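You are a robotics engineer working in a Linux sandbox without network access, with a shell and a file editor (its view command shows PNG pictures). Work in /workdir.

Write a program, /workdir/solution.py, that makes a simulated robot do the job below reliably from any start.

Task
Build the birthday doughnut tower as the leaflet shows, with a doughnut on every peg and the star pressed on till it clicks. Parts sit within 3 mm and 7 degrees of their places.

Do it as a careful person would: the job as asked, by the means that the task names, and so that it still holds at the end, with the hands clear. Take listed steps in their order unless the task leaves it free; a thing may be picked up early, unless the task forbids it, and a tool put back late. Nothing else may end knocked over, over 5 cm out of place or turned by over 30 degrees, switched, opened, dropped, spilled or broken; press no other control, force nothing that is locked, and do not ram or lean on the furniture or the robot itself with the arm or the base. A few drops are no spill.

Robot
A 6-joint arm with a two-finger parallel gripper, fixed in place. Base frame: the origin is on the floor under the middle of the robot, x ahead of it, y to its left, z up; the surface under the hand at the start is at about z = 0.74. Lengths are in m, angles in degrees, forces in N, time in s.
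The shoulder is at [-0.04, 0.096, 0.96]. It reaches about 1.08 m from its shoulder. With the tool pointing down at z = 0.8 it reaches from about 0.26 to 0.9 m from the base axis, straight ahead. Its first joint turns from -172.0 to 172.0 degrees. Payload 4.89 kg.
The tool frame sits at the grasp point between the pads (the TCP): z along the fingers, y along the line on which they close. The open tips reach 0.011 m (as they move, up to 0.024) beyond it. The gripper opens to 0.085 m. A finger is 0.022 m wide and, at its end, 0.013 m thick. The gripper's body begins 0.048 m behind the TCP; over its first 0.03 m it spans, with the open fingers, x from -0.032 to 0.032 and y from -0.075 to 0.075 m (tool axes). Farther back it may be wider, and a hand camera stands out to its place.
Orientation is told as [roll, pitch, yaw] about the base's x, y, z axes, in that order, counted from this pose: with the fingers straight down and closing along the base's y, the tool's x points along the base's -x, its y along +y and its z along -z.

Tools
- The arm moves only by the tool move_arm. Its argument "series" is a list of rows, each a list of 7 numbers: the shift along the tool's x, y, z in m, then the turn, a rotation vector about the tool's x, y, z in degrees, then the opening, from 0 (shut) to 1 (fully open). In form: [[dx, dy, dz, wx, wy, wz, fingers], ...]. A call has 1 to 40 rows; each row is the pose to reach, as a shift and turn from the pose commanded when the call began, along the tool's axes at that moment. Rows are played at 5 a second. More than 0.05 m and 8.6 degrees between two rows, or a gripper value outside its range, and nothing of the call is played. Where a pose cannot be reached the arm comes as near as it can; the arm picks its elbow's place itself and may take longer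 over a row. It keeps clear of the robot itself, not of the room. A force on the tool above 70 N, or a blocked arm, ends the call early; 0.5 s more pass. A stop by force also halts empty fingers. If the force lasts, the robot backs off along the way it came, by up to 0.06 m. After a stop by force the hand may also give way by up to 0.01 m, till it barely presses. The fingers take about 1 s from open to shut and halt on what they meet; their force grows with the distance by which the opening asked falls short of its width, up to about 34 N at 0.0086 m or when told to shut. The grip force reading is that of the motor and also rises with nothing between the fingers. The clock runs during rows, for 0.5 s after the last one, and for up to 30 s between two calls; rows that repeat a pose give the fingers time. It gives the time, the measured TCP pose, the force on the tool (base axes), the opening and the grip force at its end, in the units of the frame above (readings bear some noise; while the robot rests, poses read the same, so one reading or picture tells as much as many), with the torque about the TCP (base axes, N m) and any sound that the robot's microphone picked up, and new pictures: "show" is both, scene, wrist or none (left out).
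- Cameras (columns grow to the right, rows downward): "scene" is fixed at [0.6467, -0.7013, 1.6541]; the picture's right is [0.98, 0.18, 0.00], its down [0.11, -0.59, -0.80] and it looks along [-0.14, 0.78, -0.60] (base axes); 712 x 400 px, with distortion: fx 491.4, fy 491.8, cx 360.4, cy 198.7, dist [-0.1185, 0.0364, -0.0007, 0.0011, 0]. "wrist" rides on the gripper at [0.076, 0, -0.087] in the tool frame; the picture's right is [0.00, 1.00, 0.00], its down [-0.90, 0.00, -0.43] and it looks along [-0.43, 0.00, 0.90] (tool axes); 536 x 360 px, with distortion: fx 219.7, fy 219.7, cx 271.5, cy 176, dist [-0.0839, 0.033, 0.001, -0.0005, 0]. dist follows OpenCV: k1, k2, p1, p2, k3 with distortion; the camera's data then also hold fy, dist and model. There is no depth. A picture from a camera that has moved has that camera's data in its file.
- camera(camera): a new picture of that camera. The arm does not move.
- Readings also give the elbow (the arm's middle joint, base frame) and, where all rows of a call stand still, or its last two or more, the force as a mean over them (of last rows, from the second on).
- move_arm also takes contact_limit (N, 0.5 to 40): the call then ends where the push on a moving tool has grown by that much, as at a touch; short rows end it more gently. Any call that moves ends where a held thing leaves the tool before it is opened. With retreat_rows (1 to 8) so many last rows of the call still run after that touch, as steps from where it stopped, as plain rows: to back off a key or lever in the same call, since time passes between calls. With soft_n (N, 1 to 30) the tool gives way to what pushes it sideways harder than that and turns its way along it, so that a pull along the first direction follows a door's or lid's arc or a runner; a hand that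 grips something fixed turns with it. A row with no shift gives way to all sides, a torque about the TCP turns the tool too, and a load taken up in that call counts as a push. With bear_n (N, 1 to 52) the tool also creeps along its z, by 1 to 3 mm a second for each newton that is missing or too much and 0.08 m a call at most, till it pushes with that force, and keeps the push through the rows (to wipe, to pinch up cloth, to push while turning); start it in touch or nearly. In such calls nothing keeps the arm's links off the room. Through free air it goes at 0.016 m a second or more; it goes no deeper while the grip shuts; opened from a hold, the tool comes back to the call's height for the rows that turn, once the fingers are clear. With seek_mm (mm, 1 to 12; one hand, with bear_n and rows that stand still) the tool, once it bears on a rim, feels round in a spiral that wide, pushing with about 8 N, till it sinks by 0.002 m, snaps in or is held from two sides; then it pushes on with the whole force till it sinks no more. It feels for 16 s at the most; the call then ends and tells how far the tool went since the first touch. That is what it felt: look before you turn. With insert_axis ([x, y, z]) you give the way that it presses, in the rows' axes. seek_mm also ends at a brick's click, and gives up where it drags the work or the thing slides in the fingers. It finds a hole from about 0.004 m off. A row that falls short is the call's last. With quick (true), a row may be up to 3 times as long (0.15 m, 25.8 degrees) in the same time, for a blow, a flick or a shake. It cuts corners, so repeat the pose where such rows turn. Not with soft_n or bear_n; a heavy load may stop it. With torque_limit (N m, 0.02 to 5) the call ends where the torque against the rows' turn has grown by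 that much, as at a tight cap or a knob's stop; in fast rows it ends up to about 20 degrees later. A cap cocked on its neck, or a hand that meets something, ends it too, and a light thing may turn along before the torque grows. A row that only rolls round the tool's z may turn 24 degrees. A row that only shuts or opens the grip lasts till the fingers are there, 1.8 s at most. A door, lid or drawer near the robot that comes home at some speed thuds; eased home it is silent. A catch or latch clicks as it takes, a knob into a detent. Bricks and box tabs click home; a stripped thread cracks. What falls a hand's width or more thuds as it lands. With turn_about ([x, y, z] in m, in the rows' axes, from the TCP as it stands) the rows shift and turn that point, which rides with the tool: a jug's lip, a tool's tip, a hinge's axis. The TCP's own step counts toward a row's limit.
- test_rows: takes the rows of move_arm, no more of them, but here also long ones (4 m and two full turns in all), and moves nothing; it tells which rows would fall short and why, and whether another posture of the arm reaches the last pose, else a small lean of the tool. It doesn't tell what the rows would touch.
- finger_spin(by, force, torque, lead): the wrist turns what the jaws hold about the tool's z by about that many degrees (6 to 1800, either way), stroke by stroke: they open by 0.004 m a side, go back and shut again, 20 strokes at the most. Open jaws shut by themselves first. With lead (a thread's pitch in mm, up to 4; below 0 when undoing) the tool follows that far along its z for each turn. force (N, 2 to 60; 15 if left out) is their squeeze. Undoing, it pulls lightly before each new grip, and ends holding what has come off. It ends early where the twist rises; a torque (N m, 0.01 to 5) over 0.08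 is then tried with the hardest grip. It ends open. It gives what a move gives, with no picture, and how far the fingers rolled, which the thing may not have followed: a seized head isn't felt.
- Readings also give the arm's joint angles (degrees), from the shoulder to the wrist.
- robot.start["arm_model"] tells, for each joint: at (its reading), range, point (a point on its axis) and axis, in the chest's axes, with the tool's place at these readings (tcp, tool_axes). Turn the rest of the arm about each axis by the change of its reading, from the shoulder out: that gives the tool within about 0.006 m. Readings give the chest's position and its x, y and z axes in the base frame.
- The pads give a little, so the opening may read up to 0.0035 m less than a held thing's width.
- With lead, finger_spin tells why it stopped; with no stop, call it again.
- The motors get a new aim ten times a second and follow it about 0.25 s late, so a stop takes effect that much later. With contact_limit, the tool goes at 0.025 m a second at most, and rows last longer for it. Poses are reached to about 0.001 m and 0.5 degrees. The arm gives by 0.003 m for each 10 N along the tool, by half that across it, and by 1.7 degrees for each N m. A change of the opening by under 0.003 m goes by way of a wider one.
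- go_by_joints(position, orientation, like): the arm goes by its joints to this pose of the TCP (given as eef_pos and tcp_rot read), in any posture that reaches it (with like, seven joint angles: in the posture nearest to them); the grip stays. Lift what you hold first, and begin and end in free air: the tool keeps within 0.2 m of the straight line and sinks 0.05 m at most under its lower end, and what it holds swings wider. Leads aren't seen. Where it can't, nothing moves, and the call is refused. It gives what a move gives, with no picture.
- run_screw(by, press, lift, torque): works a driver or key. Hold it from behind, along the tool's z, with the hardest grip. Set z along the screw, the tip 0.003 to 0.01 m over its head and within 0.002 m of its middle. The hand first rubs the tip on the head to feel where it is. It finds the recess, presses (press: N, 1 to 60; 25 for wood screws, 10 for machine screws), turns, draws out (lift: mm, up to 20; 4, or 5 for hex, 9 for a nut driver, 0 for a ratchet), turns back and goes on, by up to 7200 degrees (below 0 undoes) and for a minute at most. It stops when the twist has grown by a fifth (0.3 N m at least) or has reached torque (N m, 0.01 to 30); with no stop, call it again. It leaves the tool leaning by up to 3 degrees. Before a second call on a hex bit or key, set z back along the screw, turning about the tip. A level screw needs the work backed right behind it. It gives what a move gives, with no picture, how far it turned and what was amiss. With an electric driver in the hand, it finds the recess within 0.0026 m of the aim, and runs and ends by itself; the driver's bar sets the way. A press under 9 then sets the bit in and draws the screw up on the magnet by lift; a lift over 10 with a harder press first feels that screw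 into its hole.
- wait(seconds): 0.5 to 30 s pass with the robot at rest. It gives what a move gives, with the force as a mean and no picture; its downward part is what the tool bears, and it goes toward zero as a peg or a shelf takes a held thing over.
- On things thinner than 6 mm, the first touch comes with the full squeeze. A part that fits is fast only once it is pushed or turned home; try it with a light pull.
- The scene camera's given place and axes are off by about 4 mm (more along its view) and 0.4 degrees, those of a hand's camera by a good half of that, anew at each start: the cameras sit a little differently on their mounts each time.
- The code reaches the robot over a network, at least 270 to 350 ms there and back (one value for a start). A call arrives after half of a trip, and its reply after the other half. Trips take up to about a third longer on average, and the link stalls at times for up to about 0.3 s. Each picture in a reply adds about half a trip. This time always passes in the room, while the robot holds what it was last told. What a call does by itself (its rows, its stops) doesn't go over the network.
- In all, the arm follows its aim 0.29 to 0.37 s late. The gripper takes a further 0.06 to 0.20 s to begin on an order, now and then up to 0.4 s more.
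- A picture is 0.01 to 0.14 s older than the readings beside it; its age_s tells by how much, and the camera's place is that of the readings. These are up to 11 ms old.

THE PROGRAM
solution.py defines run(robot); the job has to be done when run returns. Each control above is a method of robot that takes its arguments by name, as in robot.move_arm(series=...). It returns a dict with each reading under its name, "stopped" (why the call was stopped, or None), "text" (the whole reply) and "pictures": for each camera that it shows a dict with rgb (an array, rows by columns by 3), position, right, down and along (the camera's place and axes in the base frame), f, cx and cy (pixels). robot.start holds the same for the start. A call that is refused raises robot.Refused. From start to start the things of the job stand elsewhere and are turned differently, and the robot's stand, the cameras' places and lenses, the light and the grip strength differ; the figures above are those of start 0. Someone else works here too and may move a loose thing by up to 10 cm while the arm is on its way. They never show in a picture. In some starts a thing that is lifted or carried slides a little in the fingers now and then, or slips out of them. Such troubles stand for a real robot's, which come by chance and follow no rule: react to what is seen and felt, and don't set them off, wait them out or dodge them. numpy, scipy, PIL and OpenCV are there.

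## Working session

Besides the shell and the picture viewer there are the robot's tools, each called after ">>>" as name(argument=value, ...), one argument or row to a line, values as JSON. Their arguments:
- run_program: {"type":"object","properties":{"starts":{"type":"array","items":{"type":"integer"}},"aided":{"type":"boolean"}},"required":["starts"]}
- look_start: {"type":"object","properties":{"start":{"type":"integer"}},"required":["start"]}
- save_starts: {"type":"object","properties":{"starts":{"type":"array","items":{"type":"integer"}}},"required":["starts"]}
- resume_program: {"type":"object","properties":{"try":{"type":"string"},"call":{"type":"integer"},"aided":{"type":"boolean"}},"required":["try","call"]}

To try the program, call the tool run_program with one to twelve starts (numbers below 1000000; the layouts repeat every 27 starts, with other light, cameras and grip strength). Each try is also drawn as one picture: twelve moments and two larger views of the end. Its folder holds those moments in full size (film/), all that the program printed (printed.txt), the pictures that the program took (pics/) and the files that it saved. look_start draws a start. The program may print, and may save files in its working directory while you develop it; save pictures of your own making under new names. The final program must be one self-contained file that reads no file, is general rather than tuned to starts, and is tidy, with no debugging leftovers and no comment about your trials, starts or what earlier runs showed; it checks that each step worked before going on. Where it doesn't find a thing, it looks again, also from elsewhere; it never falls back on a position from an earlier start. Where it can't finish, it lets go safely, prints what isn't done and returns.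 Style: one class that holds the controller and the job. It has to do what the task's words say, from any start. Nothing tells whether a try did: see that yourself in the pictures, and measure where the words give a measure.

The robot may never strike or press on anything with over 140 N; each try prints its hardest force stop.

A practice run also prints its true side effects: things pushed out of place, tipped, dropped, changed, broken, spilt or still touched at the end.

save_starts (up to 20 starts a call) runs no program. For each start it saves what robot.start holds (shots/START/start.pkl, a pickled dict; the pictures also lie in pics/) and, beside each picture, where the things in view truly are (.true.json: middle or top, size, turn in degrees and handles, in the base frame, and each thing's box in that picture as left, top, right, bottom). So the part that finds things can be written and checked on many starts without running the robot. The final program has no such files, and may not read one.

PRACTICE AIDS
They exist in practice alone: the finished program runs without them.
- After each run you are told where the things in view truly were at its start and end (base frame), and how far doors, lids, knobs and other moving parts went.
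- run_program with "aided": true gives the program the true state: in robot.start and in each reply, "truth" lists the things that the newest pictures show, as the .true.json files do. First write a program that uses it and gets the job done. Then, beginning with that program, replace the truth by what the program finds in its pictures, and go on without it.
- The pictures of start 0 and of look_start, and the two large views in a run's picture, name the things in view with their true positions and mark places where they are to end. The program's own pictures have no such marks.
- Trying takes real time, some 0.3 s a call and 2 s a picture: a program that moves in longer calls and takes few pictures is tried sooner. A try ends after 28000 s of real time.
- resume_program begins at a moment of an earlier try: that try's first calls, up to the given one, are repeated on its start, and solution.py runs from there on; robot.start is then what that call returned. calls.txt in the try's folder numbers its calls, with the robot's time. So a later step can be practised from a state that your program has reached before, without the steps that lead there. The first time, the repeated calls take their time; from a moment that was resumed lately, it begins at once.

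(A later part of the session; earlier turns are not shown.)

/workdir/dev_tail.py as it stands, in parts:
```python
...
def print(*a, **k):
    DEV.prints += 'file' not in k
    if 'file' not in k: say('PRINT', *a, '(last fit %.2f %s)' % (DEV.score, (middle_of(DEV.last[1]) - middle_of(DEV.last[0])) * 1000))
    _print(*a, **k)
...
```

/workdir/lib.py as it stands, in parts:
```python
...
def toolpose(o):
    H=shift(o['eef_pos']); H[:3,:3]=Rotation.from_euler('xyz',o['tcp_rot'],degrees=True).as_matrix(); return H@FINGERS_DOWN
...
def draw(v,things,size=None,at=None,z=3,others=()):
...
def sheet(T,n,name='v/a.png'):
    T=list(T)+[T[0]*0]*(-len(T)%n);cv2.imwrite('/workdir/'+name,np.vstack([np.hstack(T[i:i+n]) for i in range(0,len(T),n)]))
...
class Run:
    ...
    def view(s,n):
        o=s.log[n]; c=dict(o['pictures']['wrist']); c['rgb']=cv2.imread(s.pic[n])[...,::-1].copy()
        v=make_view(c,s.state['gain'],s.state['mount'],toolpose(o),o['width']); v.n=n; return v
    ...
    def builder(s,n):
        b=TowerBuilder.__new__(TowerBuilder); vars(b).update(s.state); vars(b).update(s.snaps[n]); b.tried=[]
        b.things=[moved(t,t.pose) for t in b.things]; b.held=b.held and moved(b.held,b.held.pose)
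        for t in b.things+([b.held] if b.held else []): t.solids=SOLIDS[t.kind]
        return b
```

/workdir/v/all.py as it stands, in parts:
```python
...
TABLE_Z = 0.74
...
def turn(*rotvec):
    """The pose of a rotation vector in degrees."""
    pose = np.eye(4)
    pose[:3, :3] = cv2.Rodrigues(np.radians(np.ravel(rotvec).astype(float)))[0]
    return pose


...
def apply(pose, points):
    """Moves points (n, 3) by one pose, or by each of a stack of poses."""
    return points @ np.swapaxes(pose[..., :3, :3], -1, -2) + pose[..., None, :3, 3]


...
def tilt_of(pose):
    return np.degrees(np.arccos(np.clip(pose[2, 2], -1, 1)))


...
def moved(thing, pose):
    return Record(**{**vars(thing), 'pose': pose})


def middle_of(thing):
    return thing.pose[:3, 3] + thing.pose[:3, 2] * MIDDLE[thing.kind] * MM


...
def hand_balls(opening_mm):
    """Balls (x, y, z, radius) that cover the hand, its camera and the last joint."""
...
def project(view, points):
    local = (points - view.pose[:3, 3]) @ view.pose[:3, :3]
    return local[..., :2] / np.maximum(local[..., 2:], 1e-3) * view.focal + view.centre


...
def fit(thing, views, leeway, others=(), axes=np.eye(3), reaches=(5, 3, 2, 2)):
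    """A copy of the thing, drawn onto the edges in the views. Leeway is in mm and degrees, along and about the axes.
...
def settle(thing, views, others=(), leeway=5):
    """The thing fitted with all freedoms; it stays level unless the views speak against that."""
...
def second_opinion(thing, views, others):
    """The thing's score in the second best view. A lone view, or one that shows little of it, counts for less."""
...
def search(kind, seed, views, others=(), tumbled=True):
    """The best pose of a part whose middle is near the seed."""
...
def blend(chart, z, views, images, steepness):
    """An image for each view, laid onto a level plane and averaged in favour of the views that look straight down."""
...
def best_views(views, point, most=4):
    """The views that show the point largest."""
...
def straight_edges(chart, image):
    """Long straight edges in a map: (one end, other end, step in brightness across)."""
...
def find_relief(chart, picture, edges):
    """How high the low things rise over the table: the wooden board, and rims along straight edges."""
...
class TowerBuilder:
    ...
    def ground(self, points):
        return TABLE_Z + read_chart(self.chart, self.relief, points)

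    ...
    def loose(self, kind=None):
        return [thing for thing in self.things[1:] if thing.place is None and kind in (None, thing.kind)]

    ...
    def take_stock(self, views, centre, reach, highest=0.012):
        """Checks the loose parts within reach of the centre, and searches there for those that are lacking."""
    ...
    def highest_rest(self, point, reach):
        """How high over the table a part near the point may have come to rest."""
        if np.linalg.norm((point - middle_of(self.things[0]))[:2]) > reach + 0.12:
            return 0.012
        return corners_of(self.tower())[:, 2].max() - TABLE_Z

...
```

```bash
cd /workdir && grep -n -A30 "DROPPED short" runs/024_start3519/dev.txt | cut -c1-220 | head -50; echo ------; grep -n -A70 "DROPPED star" runs/024_start3507/dev.txt | cut -c1-220 | head -90
```

```text
214:416  1253  160 DROPPED short pillar row 13 15 [543.8 342.2 952.3] to tower 1
215-416  1253  160 PRINT Setback: the short pillar slipped out of the fingers. (last fit 0.23 [ 0.2 -0.3  1.7])
216-416  1253  160   HUNT short pillar [array([543.9, 342.4, 929.9])]
217-422  1274  165 stock [418, 420, 422] [543.9 342.4] lacking {'short pillar': 1}
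218-430  1302  172 stock [424, 426, 428, 430] [543.3 341.1] lacking {'short pillar': 1}
219-448  1357  186 stock [432, 434, 436, 438, 440, 442, 444, 446, 448] [413.5 421.3] lacking {'short pillar': 1}
220-448  1357  186     top plate [814.5  61.  793.4] tilt 0 score 0.95 ERR [-0.5 -1.   0.9] tilt 0/0
221-448  1357  186     star [863.8 344.6 784.9] tilt 0 score 0.78 
222-448  1357  186 PRINT Setback: the short pillar was not found. (last fit 0.01 [-0. -0. -0.])
223-448  1357  186   HUNT short pillar []
224-456  1397  190 stock [450, 452, 454, 456] [543.3 341.1] lacking {'short pillar': 1}
225-472  1441  204 stock [458, 460, 462, 464, 466, 468, 470, 472] [413.5 421.3] lacking {'short pillar': 1}
226-472  1441  204     top plate [815.6  60.9 792.5] tilt 0 score 0.96 ERR [ 0.6 -1.1 -0. ] tilt 0/0
227-472  1441  204     star [865.1 344.7 784. ] tilt 0 score 0.73 
228-472  1441  204 PRINT Setback: the short pillar was not found. (last fit 0.05 [ 0.  0. -0.])
229-472  1441  204   HUNT short pillar []
230-480  1480  209 stock [474, 476, 478, 480] [543.3 341.1] lacking {'short pillar': 1}
231-498  1534  222 stock [482, 484, 486, 488, 490, 492, 494, 496, 498] [413.5 421.3] lacking {'short pillar': 1}
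232-498  1534  222     top plate [814.6  61.  793.2] tilt 0 score 0.95 ERR [-0.4 -1.   0.7] tilt 0/0
233-498  1534  222     star [863.9 344.5 785.2] tilt 0 score 0.78 
234-498  1534  222 PRINT Setback: the short pillar was not found. (last fit 0.04 [-0.  0. -0.])
235-498  1534  222   HUNT short pillar []
236-506  1572  227 stock [500, 502, 504, 506] [543.3 341.1] lacking {'short pillar': 1}
237-522  1618  242 stock [508, 510, 512, 514, 516, 518, 520, 522] [413.5 421.3] lacking {'short pillar': 1}
238-522  1618  242     top plate [815.7  60.9 792.3] tilt 0 score 0.96 ERR [ 0.7 -1.1 -0.2] tilt 0/0
239-522  1618  242     star [864.6 344.6 784.3] tilt 0 score 0.75 
240-522  1618  242 PRINT Setback: the short pillar was not found. (last fit 0.04 [-0. -0. -0.])
241-522  1618  242   HUNT short pillar []
242-530  1658  248 stock [524, 526, 528, 530] [543.3 341.1] lacking {'short pillar': 1}
243-548  1712  263 stock [532, 534, 536, 538, 540, 542, 544, 546, 548] [413.5 421.3] lacking {'short pillar': 1}
244-548  1712  263     top plate [814.5  61.  793.4] tilt 0 score 0.95 ERR [-0.5 -1.   0.9] tilt 0/0
------
380:693  2109  229 DROPPED star row 13 15 [ 471.5  491.  1095.2] to tower 3
381-693  2109  229 PRINT Setback: the star slipped out of the fingers. (last fit 0.06 [-0.  -0.   0.1])
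382-693  2109  229   HUNT star [array([ 471.6,  491. , 1071.7])]
383-699  2128  237 stock [695, 697, 699] [471.6 491. ] lacking {}
384-699  2128  237     star [594.9 401.8 749.6] tilt 91 score 0.80 
385-706  2159  241 stock [701, 703, 706] [594.9 401.8] lacking {}
386-706  2159  241     star [594.6 402.  748.8] tilt 91 score 0.84 
387-706  2159  244 plan star [594.6 402.  748.8] NONE
388-706  2159  246 plan star [594.6 402.  748.8] NONE
389-706  2159  249 plan star [594.6 402.  748.8] cost 5.1+4.4+1.2 w 18/25/27 tilts 2 16 tcp [  6.2 -23.1   3. ]
390-709  2180  249   standoff score 0.87 [ 0.5  0.1 -0. ] 
391-712  2188  249 STOPPED stopped in row 4: the held thing left the tool; the commanded pose is now the measured one [0.1, 0.1, -0.3]
392-712  2188  249 PRINT Setback: the star slipped out of the fingers. (last fit 0.87 [ 0.5  0.1 -0. ])
393-713  2190  250   HUNT star [array([592.8, 401.3, 757.3])]
394-719  2212  259 stock [715, 717, 719] [592.8 401.3] lacking {}
395-719  2212  259     star [593.6 404.5 748.9] tilt 91 score 0.79 
396-719  2212  261 plan star [593.6 404.5 748.9] NONE
397-719  2212  263 plan star [593.6 404.5 748.9] NONE
398-719  2212  265 plan star [593.6 404.5 748.9] NONE
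399-721  2243  270   standoff score 0.06 [-0. -0.  0.] 
400-722  2248  270   standoff score 0.06 [-0. -0.  0.] 
401-725  2254  270   PUSH True star [593.6 404.5 748.9] -> [611.5 414.8 748.9] tilt 91
402-731  2274  273 stock [727, 729, 731] [611.5 414.8] lacking {}
403-731  2274  273     star [598.1 409.6 748.9] tilt 92 score 0.88 
404-731  2274  275 plan star [598.1 409.6 748.9] NONE
405-731  2274  278 plan star [598.1 409.6 748.9] NONE
406-731  2274  280 plan star [598.1 409.6 748.9] cost 5.1+4.7+0.9 w 18/25/27 tilts 4 16 tcp [-6.2 23.1  3. ]
407-734  2294  281   standoff score 0.77 [-0.3  0.1  0.2] 
408-737  2301  281 STOPPED stopped in row 4: the held thing left the tool; the commanded pose is now the measured one [-0.4, 0.1, 0.0]
409-737  2301  281 PRINT Setback: the star slipped out of the fingers. (last fit 0.77 [-0.3  0.1  0.2])
410-738  2303  281   HUNT star [array([597.4, 408.5, 756.6])]
411-744  2323  290 stock [740, 742, 744] [597.4 408.5] lacking {}
412-744  2323  290     star [598.2 411.3 748.6] tilt 92 score 0.81 
413-744  2323  293 plan star [598.2 411.3 748.6] NONE
414-744  2323  295 plan star [598.2 411.3 748.6] NONE
415-744  2323  297 plan star [598.2 411.3 748.6] NONE
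416-745  2348  302   standoff score 0.09 [-0.  0.  0.] 
417-746  2353  302   standoff score 0.09 [-0.  0.  0.] 
418-749  2361  302   PUSH True star [598.2 411.3 748.6] -> [633.5 446.7 748.6] tilt 92
419-755  2381  305 stock [751, 753, 755] [633.5 446.7] lacking {}
420-755  2381  305     star [631.3 444.  747.8] tilt 97 score 0.77 
421-755  2381  309 plan star [631.3 444.  747.8] cost 3.7+4.1+3.6 w 18/34/60 tilts 37 60 tcp [ -0.  -20.7  20. ]
422-759  2402  309   standoff score 0.90 [0.3 0.3 0.1] 
423-761  2408  309 PRINT Setback: the fingers met something on the way to the star. (last fit 0.90 [0.3 0.3 0.1])
424-767  2431  313 stock [763, 765, 767] [631.3 444. ] lacking {}
425-767  2431  313     star [631.4 443.9 748. ] tilt 97 score 0.77 
426-767  2431  317 plan star [631.4 443.9 748. ] cost 4.0+3.4+4.7 w 18/34/60 tilts 30 68 tcp [ -0.  -22.1  17.2]
427-771  2452  317   standoff score 0.87 [0.1 0.3 0.1] 
428-773  2459  317 PRINT Setback: the fingers met something on the way to the star. (last fit 0.87 [0.1 0.3 0.1])
429-779  2482  320 stock [775, 777, 779] [631.4 443.9] lacking {}
430-779  2482  320     star [631.3 443.9 747.8] tilt 97 score 0.77 
431-779  2482  323 plan star [631.3 443.9 747.8] cost 3.7+5.7+3.6 w 18/34/60 tilts 37 60 tcp [ -0.  -20.7  20. ]
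432-783  2501  323   standoff score 0.88 [0.1 0.3 0.2] 
433-785  2507  323 PRINT Setback: the fingers met something on the way to the star. (last fit 0.88 [0.1 0.3 0.2])
434-791  2530  326 stock [787, 789, 791] [631.3 443.9] lacking {}
435-791  2530  326     star [631.4 444.  747.7] tilt 97 score 0.77 
436-791  2530  329 plan star [631.4 444.  747.7] cost 3.8+4.9+4.7 w 18/34/60 tilts 22 75 tcp [ -0.  -21.2  15.7]
437-795  2550  330   standoff score 0.86 [-0.   0.3  0.1] 
438-797  2556  330 PRINT Setback: the fingers met something on the way to the star. (last fit 0.86 [-0.   0.3  0.1])
439-803  2579  332 stock [799, 801, 803] [631.4 444. ] lacking {}
440-803  2579  332     star [631.4 444.1 747.6] tilt 97 score 0.77 
441-803  2579  336 plan star [631.4 444.1 747.6] cost 3.7+6.9+3.6 w 18/34/60 tilts 37 60 tcp [ -0.  -20.7  20. ]
442-807  2598  336   standoff score 0.89 [0.  0.4 0.3] 
443-809  2605  336 PRINT Setback: the fingers met something on the way to the star. (last fit 0.89 [0.  0.4 0.3])
444-815  2628  339 stock [811, 813, 815] [631.4 444.1] lacking {}
445-815  2628  339     star [631.3 443.9 747.9] tilt 97 score 0.78 
446-815  2628  342 plan star [631.3 443.9 747.9] cost 3.8+6.3+4.7 w 18/34/60 tilts 22 75 tcp [ -0.  -21.2  15.7]
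447-819  2646  342   standoff score 0.88 [0.2 0.3 0. ] 
448-821  2653  342 PRINT Setback: the fingers met something on the way to the star. (last fit 0.88 [0.2 0.3 0. ])
449-821  2653  342 PRINT Stopped, as the step with the star could not be finished. Not done: star. (last fit 0.88 [0.2 0.3 0. ])
450-822  2655  342 END
```

```bash
cd /workdir && cat lib.py dev_tail.py
```

```text
import glob,pickle,time,sys,json,os
exec(compile(''.join(open(f).read() for f in sorted(glob.glob('/workdir/src/[a-f]_*.py'))),'/workdir/v/all.py','exec'))
open('/workdir/v/all.py','w').write(''.join(open(f).read() for f in sorted(glob.glob('/workdir/src/[a-f]_*.py'))))
from geo import truth
np.set_printoptions(precision=2,suppress=True,linewidth=160)
def toolpose(o):
    H=shift(o['eef_pos']); H[:3,:3]=Rotation.from_euler('xyz',o['tcp_rot'],degrees=True).as_matrix(); return H@FINGERS_DOWN
def mk(o,gain=np.ones(3,np.float32),mount=np.eye(4)):
    c=o['pictures']['wrist']
    if 'eef_pos' in o: T=toolpose(o)
    else:
        P=shift(c['position']);P[:3,:3]=np.array([c['right'],c['down'],c['along']]).T
        T=P@np.linalg.inv(shift(CAMERA_AT)@turn(0,-25.5,0)@turn(0,0,90))
    return make_view(c,gain,mount,T,o.get('width',.085))
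def draw(v,things,size=None,at=None,z=3,others=()):
    im=cv2.resize((v.rgb*(.75+.25*v.clear[...,None])).clip(0,255).astype(np.uint8)[...,::-1],None,fx=z,fy=z,interpolation=cv2.INTER_CUBIC)
    for t in things:
        for p,(P,N) in outline(v,t,silhouettes(v,others)).items():
            for q in project(v,P): cv2.circle(im,tuple(((q+.5)*z-.5).round().astype(int)),1,(0,255,0),-1)
    if size:
        c=(project(v,middle_of(things[0]) if at is None else at)+.5)*z
        im=cv2.getRectSubPix(im,(size,size),tuple(map(float,c)))
    return im
def sheet(T,n,name='v/a.png'):
    T=list(T)+[T[0]*0]*(-len(T)%n);cv2.imwrite('/workdir/'+name,np.vstack([np.hstack(T[i:i+n]) for i in range(0,len(T),n)]))
def log6(s): return pickle.load(open(f'/workdir/runs/006_start{s}/log.pkl','rb'))['log']
NAME={'round tower base':'base','star topper':'star'}
def kind_of(t): return NAME.get(t['name'],t['name'].replace(' doughnut',''))
def cmp(f,T):
    c=[t for t in T if kind_of(t)==f.kind]
    if not c: return None
    h=np.vstack([p.points for p in SOLIDS[f.kind]])[:,2].max()
    ctr=f.pose[:3,3]+f.pose[:3,2]*h/2
    t=min(c,key=lambda t:np.linalg.norm(ctr-t['centre']))
    return (ctr-t['centre'])*1000,tilt_of(f.pose),t['tilt'],wrap(yaw_of(f.pose)-t['yaw'],90)
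def chartpic(b,views):
    ch=b.chart;im=blend(ch,.748,views,[v.rgb for v in views],8).clip(0,255).astype(np.uint8)[...,::-1].copy()
    im[b.relief>.01]=(0,200,200)
    px=lambda P:((P[:,:2]-ch.origin)/ch.cell).round().astype(np.int32)
    for s in b.room[:-1]: cv2.polylines(im,[cv2.convexHull(px(s.points))],True,(255,0,0),1)
    for t in b.things:
        cv2.polylines(im,[cv2.convexHull(px(corners_of(t)))],True,(0,255,0) if t.score>.55 else (0,0,255),1)
    cv2.polylines(im,[px(apply(b.table,np.array([[0,-1.,0],[0,1,0]])))],False,(0,0,255),1)
    M=cv2.getRotationMatrix2D((360,360),-45,1);return cv2.warpAffine(im,M,(720,720))[220:620][::-1]
class Run:
    def __init__(s,name):
        s.dir=f'/workdir/runs/{name}'; d=pickle.load(open(s.dir+'/dev.pkl','rb')); s.log,s.snaps,s.state=d['log'],d['snaps'],d['state']
        s.pic=dict(zip([n for n,o in s.log.items() if 'wrist' in o['pictures']][::-1],sorted(glob.glob(s.dir+'/pics/*_wrist.png'),key=lambda f:-int(os.path.basename(f).split('_')[0]))))
    def view(s,n):
        o=s.log[n]; c=dict(o['pictures']['wrist']); c['rgb']=cv2.imread(s.pic[n])[...,::-1].copy()
        v=make_view(c,s.state['gain'],s.state['mount'],toolpose(o),o['width']); v.n=n; return v
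    def truth(s,n):
        t=s.log[n].get('truth',[]); return t['things'] if isinstance(t,dict) else t
    def builder(s,n):
        b=TowerBuilder.__new__(TowerBuilder); vars(b).update(s.state); vars(b).update(s.snaps[n]); b.tried=[]
        b.things=[moved(t,t.pose) for t in b.things]; b.held=b.held and moved(b.held,b.held.pose)
        for t in b.things+([b.held] if b.held else []): t.solids=SOLIDS[t.kind]
        return b


# ================================================================ DEV ONLY
import pickle, time, traceback
np.set_printoptions(precision=1, suppress=True, linewidth=200)
DEV = Record(n=0, log={}, snaps={}, out=None, truth=[], t0=time.process_time(), t=0, prints=0, cap=2300, most=8, open_at=None)
NAME = {'round tower base': 'base', 'star topper': 'star'}
def say(*a):
    print('%3d %5.0f %4.0f' % (DEV.n, DEV.t, time.process_time() - DEV.t0), *a, file=DEV.out, flush=True)
def err(f, axes=np.eye(3)):
    c = [t for t in DEV.truth if NAME.get(t['name'], t['name'].replace(' doughnut', '')) == f.kind]
    if not c: return ''
    h = np.vstack([p.points for p in SOLIDS[f.kind]])[:, 2].max()
    ctr = f.pose[:3, 3] + f.pose[:3, 2] * h / 2
    t = min(c, key=lambda t: np.linalg.norm(ctr - t['centre']))
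    if np.linalg.norm(ctr - t['centre']) > .04 and f.kind in DOUGHNUTS: return ''
    return 'ERR %s tilt %.0f/%s%s' % ((ctr - t['centre']) @ axes * 1000, tilt_of(f.pose), t['tilt'], '' if SYMMETRY[f.kind] < 90 else ' yaw %.1f' % wrap(yaw_of(f.pose) - t['yaw'], 90))
class Spy:
    def __init__(s, r): s.r = r; s.start = r.start; s.Refused = r.Refused; DEV.log[0] = s.strip(r.start)
    def strip(s, o):
        return {**o, 'pictures': {k: {a: b for a, b in v.items() if a != 'rgb'} for k, v in o.get('pictures', {}).items()}}
    def __getattr__(s, name):
        def call(**k):
            if DEV.open_at is not None:
                for row in k['series'][DEV.open_at:]: row[6] = DEV.wide / FULL_OPENING
            o = getattr(s.r, name)(**k); DEV.n += 1; DEV.log[DEV.n] = {**s.strip(o), 'args': k}; DEV.t = o.get('t', DEV.t)
            if o.get('pictures') and 'truth' in o: DEV.truth = o['truth']['things'] if isinstance(o['truth'], dict) else o['truth']
            if DEV.t > DEV.cap or DEV.prints > DEV.most: raise KeyError('dev cap')
            if o.get('heard'): say('HEARD', o['heard'])
            if o['stopped'] and 'as was asked' not in o['stopped']: say('STOPPED', o['stopped'], o['wrist_force'])
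            return o
        return call
def hook(name, after=None, before=None):
    f = getattr(TowerBuilder, name)
    def g(self, *a, **k):
        b = before(self, *a, **k) if before else None
        r = f(self, *a, **k)
        if after: after(self, r, b, *a, **k)
        return r
    setattr(TowerBuilder, name, g)
def cp(t): return t and moved(t, t.pose)
def snap(s, r, b):
    r.n = DEV.n; DEV.snaps[DEV.n] = dict(things=[cp(t) for t in s.things], held=cp(s.held), command=s.command, width=s.width, opening=s.opening, tool=s.tool)
hook('look', snap)
def stock(s, r, b, views, centre, reach, *a):
    say('stock', [v.n for v in views], centre[:2] * 1000, 'lacking', {k: s.lacking(k) for k in STEPS if s.lacking(k)})
    for t in s.things:
        if not any(t is o for o in b) and (t.kind not in DOUGHNUTS or t.score < .68 or tilt_of(t.pose) > 1 or reach < .3): say('   ', t.kind, middle_of(t) * 1000, 'tilt %.0f score %.2f' % (tilt_of(t.pose), t.score), err(t))
hook('take_stock', stock, lambda s, *a, **k: list(s.things))
hook('learn_room', lambda s, r, b: say('room', len(s.room), 'mount', s.mount[:3, 3] * 1000, rotvec_of(s.mount), s.things[0].pose[:3, 3] * 1000, '%.1f' % yaw_of(s.things[0].pose), err(s.things[0])))
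def planned(s, r, b, thing, goals, *a):
    if not r: return say('plan', thing.kind, middle_of(thing) * 1000, 'NONE')
    say('plan', thing.kind, middle_of(thing) * 1000, 'cost %.1f+%.1f+%.1f' % (r.grasp.cost, r.pick.cost, r.put.cost), 'w %.0f/%.0f/%.0f' % (r.grasp.width * 1e3, r.pick.opening * 1e3, r.put.opening * 1e3), 'tilts %.0f %.0f' % (180 - tilt_of(r.pick.tool), 180 - tilt_of(r.put.tool)), 'tcp', r.grasp.pose[:3, 3] * 1000)
hook('plan', planned)
def gripped(s, r, b, view):
    d = s.held.pose @ np.linalg.inv(b); h = s.in_hand(view)[0]
    say('  grip w %.1f' % (s.width * 1e3), 'd', (middle_of(s.held) - middle_of(moved(s.held, b))) * 1000, rotvec_of(d), 'score %.2f' % DEV.score, err(h, view.tool[:3, :3]))
hook('check_grip', gripped, lambda s, v: s.held.pose)
_fit = fit
def fit(thing, views, *a, **k):
    r = _fit(thing, views, *a, **k); DEV.score = r.score; DEV.last = (thing, r); return r
hook('check_tower', lambda s, r, b, v: say('  tower', r, 'score %.2f' % DEV.score, (DEV.last[1].pose - DEV.last[0].pose)[:2, 3] * 1000))
hook('locate_tower', lambda s, r, b, *a: say('  LOCATE', 'score %.2f' % DEV.score, (DEV.last[1].pose - DEV.last[0].pose)[:2, 3] * 1000, (s.things[0].pose - b)[:2, 3] * 1000, err(s.things[0])), lambda s, *a: s.things[0].pose)
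hook('lower', lambda s, r, b, goal, touch: say('  lower %d N: %.1f' % (touch, r * 1000), (s.tool @ s.held.pose - goal)[:2, 3] * 1000, DEV.log[DEV.n]['wrist_force']))
def sat(s, r, b, thing, place, tol):
    e = np.linalg.inv(s.place_pose(thing.kind, place)) @ thing.pose
    if np.linalg.norm(e[:3, 3]) < .02: say('  sits', r, thing.kind, place, e[:3, 3] * 1000, 'tilt %.0f yaw %.1f score %.2f' % (tilt_of(e), wrap(yaw_of(e), 90), thing.score), err(thing))
hook('sits_at', sat)
hook('confirm', lambda s, r, b, thing, views, tol: r or say('  NOT CONFIRMED', thing.kind, 'score %.2f' % DEV.score))
def slid(s, goal, step=.01, touch=None):
    if touch == 4: say('  standoff score %.2f' % DEV.score, (middle_of(DEV.last[1]) - middle_of(DEV.last[0])) * 1000, err(DEV.last[1]))
hook('slide', None, slid)
_print = print
def print(*a, **k):
    DEV.prints += 'file' not in k
    if 'file' not in k: say('PRINT', *a, '(last fit %.2f %s)' % (DEV.score, (middle_of(DEV.last[1]) - middle_of(DEV.last[0])) * 1000))
    _print(*a, **k)
def run(robot):
    DEV.out = open('dev.txt', 'w'); b = TowerBuilder(Spy(robot))
    try: b.build()
    except Exception: say(traceback.format_exc()); _print(traceback.format_exc()[-600:])
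    say('END')
    pickle.dump(dict(log=DEV.log, snaps=DEV.snaps, state={k: v for k, v in vars(b).items() if k != 'robot'}), open('dev.pkl', 'wb'))
hook('centre_on', lambda s, r, b, goal: say('  centred after %d' % (DEV.n - b), (s.tool @ s.held.pose - goal)[:3, 3] * 1000), lambda s, g: DEV.n)
hook('push_free', lambda s, r, b, t: say('  PUSH', r, t.kind, b * 1000, '->', middle_of(t) * 1000, 'tilt %.0f' % tilt_of(t.pose)), lambda s, t: middle_of(t))
hook('hunt', None, lambda s, kind, *at: say('  HUNT', kind, [a * 1000 for a in at]))
```

```bash
cd /workdir && cat > t62.py <<'E'
from lib import *
r=Run('024_start3519')
for ns in ([418,420,422],[424,426,428,430],[450,452,454,456]):
    b=r.builder(ns[-1]); views=[r.view(n) for n in ns]
    c=np.r_[middle_of(b.things[0])[:2],TABLE_Z+.02]
    for s in [np.array([566,331,832])/1e3,np.array([563,331,840])/1e3,np.array([566,334,832])/1e3]:
        bv=best_views(views,s)
        f=search('short pillar',s,bv,b.things); print(len(bv),middle_of(f)*1000,tilt_of(f.pose),f.score,settle(f,bv,b.things).score)
        spun=[moved(f,f.pose@turn(0,0,a)) for a in range(0,90,15)]
        g=max((fit(t,bv,(5,5,5,10,10,10),b.things) for t in spun),key=lambda o:o.score); g=settle(g,bv,b.things)
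        print('   spun',middle_of(g)*1000,tilt_of(g.pose),g.score,second_opinion(g,bv,b.things))
    b.take_stock(views,c,.22,b.highest_rest(c,.22)); print([ (t.kind,middle_of(t)*1000,t.score) for t in b.loose('short pillar')])
E
python t62.py; sed -n 1,109p src/b_hand.py
```

```text
3 [560.18 327.51 834.09] 87.97540429979772 0.15689415125774528 0.41886990056365536
   spun [560.25 328.06 833.58] 86.47501155825158 0.3753130880085801 0.17673470533603608
3 [559.67 327.45 836.07] 118.46026592677624 0.3433885259161176 0.4049113709515658
   spun [560.86 327.85 834.59] 120.56059393713625 0.4474403942836821 0.1376942843452345
3 [562.41 326.57 832.33] 119.63403878175345 0.16655084750514754 0.3898479000600259
   spun [562.27 326.47 832.93] 122.59499824438652 0.509725364247545 0.12076404304030182
[]
3 [565.61 324.75 839.2 ] 65.85438324574432 0.4968724452918093 0.4959396945057409
   spun [563.35 326.02 836.3 ] 60.0070852197805 0.8514350079063814 0.4072632695234016
3 [559.87 327.78 833.13] 95.79956587225232 0.11496873210509599 0.40487504254811985
   spun [559.12 326.39 834.19] 102.0808777851491 0.38589459830495965 0.19584267753475504
3 [565.61 324.75 839.2 ] 65.85438324574432 0.4968724452918093 0.4959396945057409
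   spun [563.35 326.02 836.3 ] 60.0070852197805 0.8514350079063814 0.4072632695234016
[]
3 [561.69 328.73 833.96] 56.73628135960454 0.31948629927467315 0.6627571259366264
   spun [563.33 325.8  836.22] 61.143643924935596 0.8469468649878672 0.4409810013093994
3 [561.69 328.73 833.96] 56.73628135960454 0.31948629927467315 0.6627571259366264
   spun [563.33 325.8  836.22] 61.143643924935596 0.8469468649878672 0.4409810013093994
3 [560.15 325.05 837.84] 63.28544551118392 0.4263228476464298 0.42077792238779427
   spun [559.76 325.41 837.58] 64.34463341452069 0.4237899272651435 0.4994697338521651
[]


# ---------------------------------------------------------------- the hand (tool frame)

CAMERA_AT = np.array([76, 0, -87]) * MM
CAMERA_LEAN = 25.5
STAND_OFF = 0.085


def tip_depth(opening):
    """How far the finger tips reach beyond the TCP; the fingers swing on 57.5 mm links."""
    return -0.033 + np.sqrt(0.0575 ** 2 - (opening / 2 - 0.0057) ** 2)


@lru_cache(maxsize=None)
def finger_corners(opening_mm):
    """The corners of both fingers, their links and the palm, as convex solids."""
    half, tip = opening_mm / 2, tip_depth(opening_mm * MM) / MM
    finger = np.vstack([block((-11, 11), (half, half + 13), (tip,)), block((-11, 11), (half, half + 18), (tip - 40,))])
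    links = np.vstack([block((-14, 14), (half - 1, half + 34), (tip - 39,)), block((-20, 20), (7, 75), (-85,)),
                       block((-20, 20), (half - 1, half + 34), (tip - 56,))])
    palm = block((-32, 32), (0, 40), (-61, -85))
    return [corners * [MM, side * MM, MM] for corners in (finger, links, palm) for side in (-1, 1)]


@lru_cache(maxsize=None)
def hand_balls(opening_mm):
    """Balls (x, y, z, radius) that cover the hand, its camera and the last joint."""
    half, tip = opening_mm / 2, tip_depth(opening_mm * MM) / MM
    balls = [(x, side * (half + y), tip - z, 0) for side in (-1, 1) for z in (0, 6, 12, 20, 28, 36)
             for x in (-11, -5.5, 0, 5.5, 11) for y in (0, 6.5, 13 + z / 8) if z == 0 or abs(x) == 11 or y > 10]
    for side, share in product((-1, 1), (0, 0.33, 0.67, 1)):
        z = (tip - 48) * (1 - share) - 88 * share
        inner, outer = (half + 7) * (1 - share) + 14 * share, (half + 24) * (1 - share) + 62 * share
        balls += [(x, side * y, z, 10) for x in (-10, 0, 10) for y in (inner, (inner + outer) / 2, outer)]
    balls += [(x, y, -73, 12) for x in (-20, 0, 20) for y in (-24, -8, 8, 24)]
    balls += [(0, 0, z, 43) for z in range(-108, -290, -30)]
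    balls += [(76, -12, -89, 27), (76, 12, -89, 27), (55, 0, -115, 27), (-42, 0, -120, 22)]
    return np.array(balls) * MM


def part_balls(thing):
    """Points that cover a carried part, in its own frame."""
    points = np.vstack([piece.points * [share, share, 1] for piece in thing.solids for share in (1, 0.7, 0.35)])
    points = points[np.unique(np.rint(points / 0.012), axis=0, return_index=True)[1]]
    return np.c_[points, np.full(len(points), 2 * MM)]


def carried(poses, balls):
    return np.concatenate([apply(poses, balls[:, :3]), np.broadcast_to(balls[:, 3:], (len(poses), len(balls), 1))], -1)


def gap_between(thing, solids):
    return gaps(carried(thing.pose[None], part_balls(thing)), solids).min()


def glide(start, end, step=0.015, angle=5.0, rough_twist=0.0, bulge=np.zeros(3), straighten=0.0):
    """Tool poses from start (left out) to end. The way may bulge, and the tool may stand straighter halfway.

    Of the two ways round, the tool turns the one nearer to rough_twist.
    """
    (swing0, twist0), (swing1, twist1) = (swing_and_twist(pose @ FINGERS_DOWN) for pose in (start, end))
    lean0, lean1 = turn(0, 0, -twist0)[:3, :3] @ swing0, turn(0, 0, -twist1)[:3, :3] @ swing1
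    twist, way = rough_twist + wrap(twist1 - twist0 - rough_twist), end[:3, 3] - start[:3, 3]
    turning = abs(twist) + np.linalg.norm(lean1 - lean0) + np.pi * straighten * max(map(np.linalg.norm, (lean0, lean1)))
    count = int(max((np.linalg.norm(way) + np.pi * np.linalg.norm(bulge)) / step, turning / angle)) + 1
    poses = []
    for share in np.arange(1, count + 1) / count:
        hump = np.sin(np.pi * share)
        poses.append(shift(start[:3, 3] + way * share + bulge * hump) @ turn(0, 0, twist0 + twist * share)
                     @ turn((lean0 + (lean1 - lean0) * share) * (1 - straighten * hump)) @ FINGERS_DOWN)
    return np.array(poses)


# ---------------------------------------------------------------- grasps
# Where the pads may hold each part: (width, height on its axis, turn of the jaws about it, bite of the tips, cost).

HOLDS = {
    'long pillar': [(24, 38, 0, 14, 0), (24, 38, 0, 7, 0.4), (24, 38, 0, 1, 0.9), (12, 70, 0, 12, 0.6),
                    (24, 18, 0, 7, 0.8)],
    'short pillar': [(24, 19, 0, 10, 0), (24, 20, 0, 6, 0.4), (24, 18, 0, 1, 0.9), (12, 37, 0, 5, 1.2)],
    'middle plate': [(30, 15.5, spin, bite, cost) for spin in (0, 30, 60) for bite, cost in ((6, 0), (4, 0.6))],
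    'top plate': [(10, 48, 0, 14, 0), (10, 40, 0, 7, 0.5), (10, 56, 0, 7, 0.7)],
    'star': [(6, 46, 0, 12, 0), (6, 46, 0, 6, 0.5),
             *[(17.6, height, spin, bite, cost) for spin in (90, 75, 105)
               for height, bite, cost in ((11, 4.5, 1), (10, 2.5, 1.3), (8, 0.5, 1.7))]],
    **dict.fromkeys(DOUGHNUTS, [(55, 11.5, 0, 7, 0), (55, 11.5, 0, 4.5, 0.5)]),
}
# Parts that can slide a long way (mm) between the pads and still be held.
LONG_SLIDE = {'top plate': 33, 'star': 27}


@lru_cache(maxsize=None)
def grasps(kind):
    """The tool's poses in the part's frame, cheapest first. The tool leans about the line on which the jaws close."""
    found, corners = [], np.vstack([piece.points for piece in SOLIDS[kind]])
    for width, height, spin, bite, cost in HOLDS[kind]:
        fingers = [solid(points) for points in finger_corners(round(width + 3))]
        for lean, aside in product(np.arange(-180, 180, 7.5), (0, -5, 5)):
            pose = shift(0, 0, height * MM) @ aim(spin, lean) @ shift(aside * MM, 0, bite * MM - tip_depth(width * MM))
            free = gaps(carried(np.linalg.inv(pose)[None], np.pad(corners, ((0, 0), (0, 1)))), fingers).min() > 1 * MM
            if free and abs(lean) <= (180 if kind in DOUGHNUTS else 90) and (lean or not aside):
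                found.append(Record(pose=pose, width=width * MM, cost=cost + abs(lean) / 30 + abs(aside) / 12))
    return sorted(found, key=lambda grasp: grasp.cost)


@lru_cache(maxsize=None)
def spins(kind):
    return np.array([turn(0, 0, angle) for angle in range(0, 360, SYMMETRY[kind])])
```

```bash
cd /workdir && cat > t63.py <<'E'
from lib import *
r=Run('024_start3507')
b=r.builder(755); th=b.loose('star')[0]
for n in (760,761,772,773,784,785): print(n,r.log[n]['eef_pos'],r.log[n]['tcp_rot'],r.log[n]['wrist_force'],r.log[n]['stopped'])
b=r.builder(759); th=b.loose('star')[0]; T=[]
for n in (751,753,755,759):
    v=r.view(n); im=draw(v,[th],z=3)
    P=np.array([[x,y,0] for x in np.arange(.55,.75,.004) for y in np.arange(.36,.55,.004)]); P[:,2]=b.ground(P)
    for q,p in zip(project(v,P),P):
        if p[2]>TABLE_Z+.001: cv2.circle(im,tuple(((q+.5)*3).round().astype(int)),1,(255,0,0),-1)
    tips=apply(toolpose(r.log[760]),hand_balls(34)[:,:3]); tips=tips[tips[:,2]<TABLE_Z+.03]
    for q in project(v,tips): cv2.circle(im,tuple(((q+.5)*3).round().astype(int)),2,(0,255,255),-1)
    T.append(cv2.getRectSubPix(im,(500,500),tuple(map(float,(project(v,middle_of(th))+.5)*3))))
print(tips[:,2].min())
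sheet(T,2)
E
python t63.py
```

```text
760 [0.6266, 0.4317, 0.7757] [5.1, 36.5, 64.2] [0.0, -0.1, 2.1] stopped in row 13: the force on the tool changed by as much as was asked; the commanded pose now lies on the row's line, as far along as the tool got
761 [0.6323, 0.4299, 0.8558] [5.2, 36.4, 64.3] [0.3, -1.0, 0.2] None
772 [0.626, 0.4284, 0.7764] [5.4, 29.3, 63.9] [-0.1, -0.3, 1.9] stopped in row 14: the force on the tool changed by as much as was asked; the commanded pose now lies on the row's line, as far along as the tool got
773 [0.6301, 0.4258, 0.8571] [5.5, 29.2, 63.9] [-0.3, 0.2, 0.7] None
784 [0.6266, 0.4312, 0.7762] [6.5, 36.8, 65.2] [0.5, -0.7, 1.8] stopped in row 14: the force on the tool changed by as much as was asked; the commanded pose now lies on the row's line, as far along as the tool got
785 [0.6339, 0.4282, 0.8542] [6.6, 36.7, 65.3] [-0.1, 1.1, 0.1] NoneTraceback (most recent call last):
  File "/workdir/t63.py", line 5, in <module>
    b=r.builder(759); th=b.loose('star')[0]; T=[]
  File "/workdir/lib.py", line 55, in builder
    b=TowerBuilder.__new__(TowerBuilder); vars(b).update(s.state); vars(b).update(s.snaps[n]); b.tried=[]
                                                                                  ~~~~~~~^^^
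KeyError: 759
```

View /workdir/v/a.png

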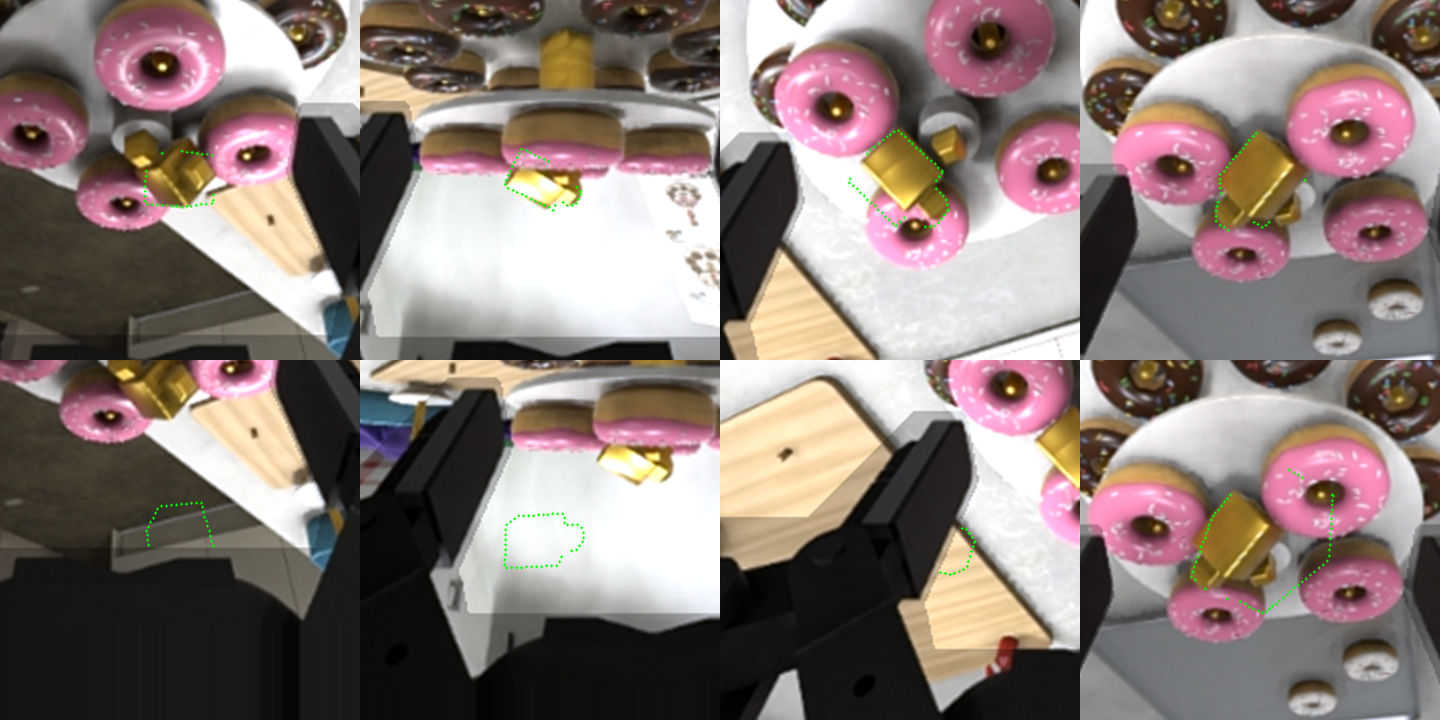

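```bash
cd /workdir && sed -i 's/b=r.builder(759)/b=r.builder(758)/; s/(751,753,755,759)/(751,753,755,758)/' t63.py && python t63.py | tail -1
```

```text
0.7482944574875836
```

View /workdir/v/a.png

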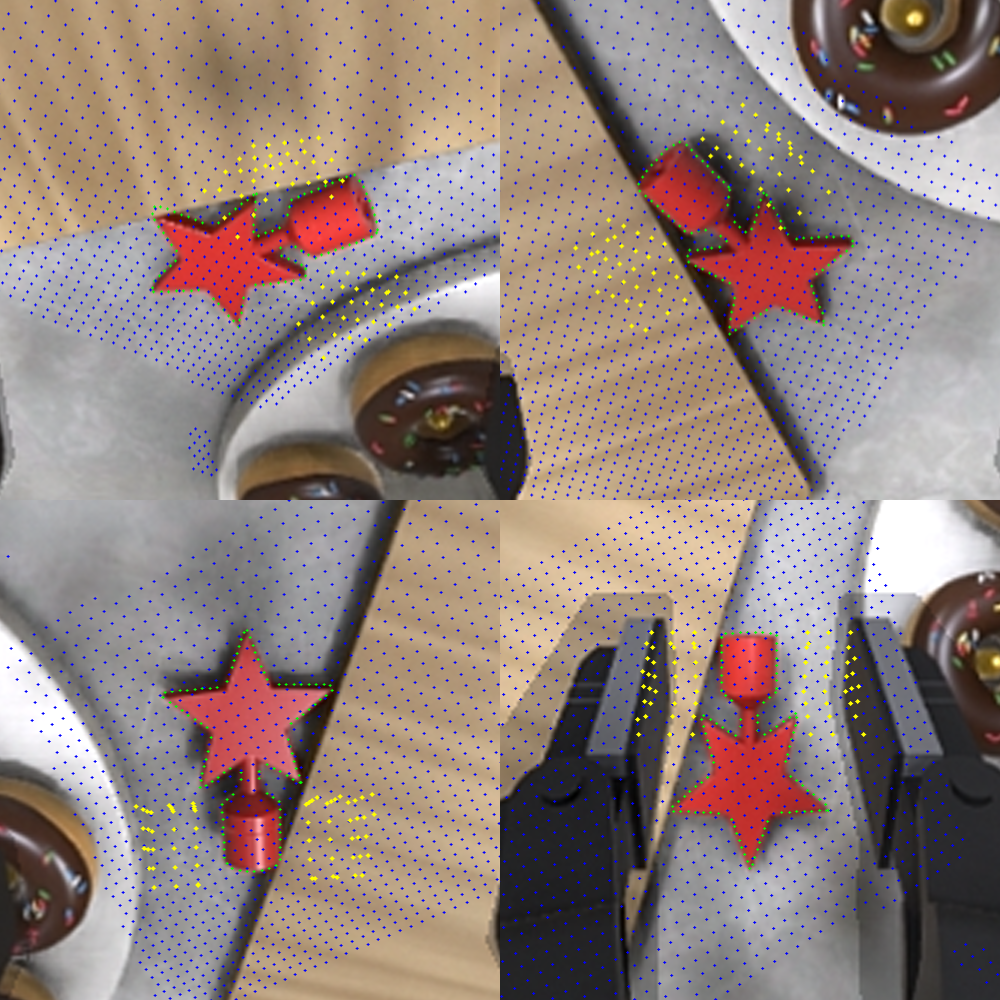

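```bash
cd /workdir && cat > t64.py <<'E'
from lib import *
T=[]
for name in sys.argv[1:]:
    r=Run(name); ns=sorted(r.pic)[:12]; b=r.builder(ns[-1]); views=[r.view(n) for n in ns]
    ch=b.chart; pic=blend(ch,TABLE_Z+.006,views,[v.rgb for v in views],8)
    im=pic.clip(0,255).astype(np.uint8)[...,::-1].copy()
    relief=find_relief(ch,pic,straight_edges(ch,pic.mean(2)))
    im[relief>.01]=(0,200,200)
    cv2.drawContours(im,cv2.findContours(((relief>.005)&(relief<.01)).astype(np.uint8),cv2.RETR_EXTERNAL,cv2.CHAIN_APPROX_SIMPLE)[0],-1,(255,0,0),1)
    M=cv2.getRotationMatrix2D((360,360),-45,1); im=cv2.warpAffine(im,M,(720,720))[220:600][::-1].copy(); cv2.putText(im,name,(4,20),0,.6,(0,255,0),2); T.append(im)
sheet(T,2)
E
python t64.py 024_start3507 024_start3501 024_start3502 024_start3503 024_start3506 024_start3510
```

```text
(no output)
```

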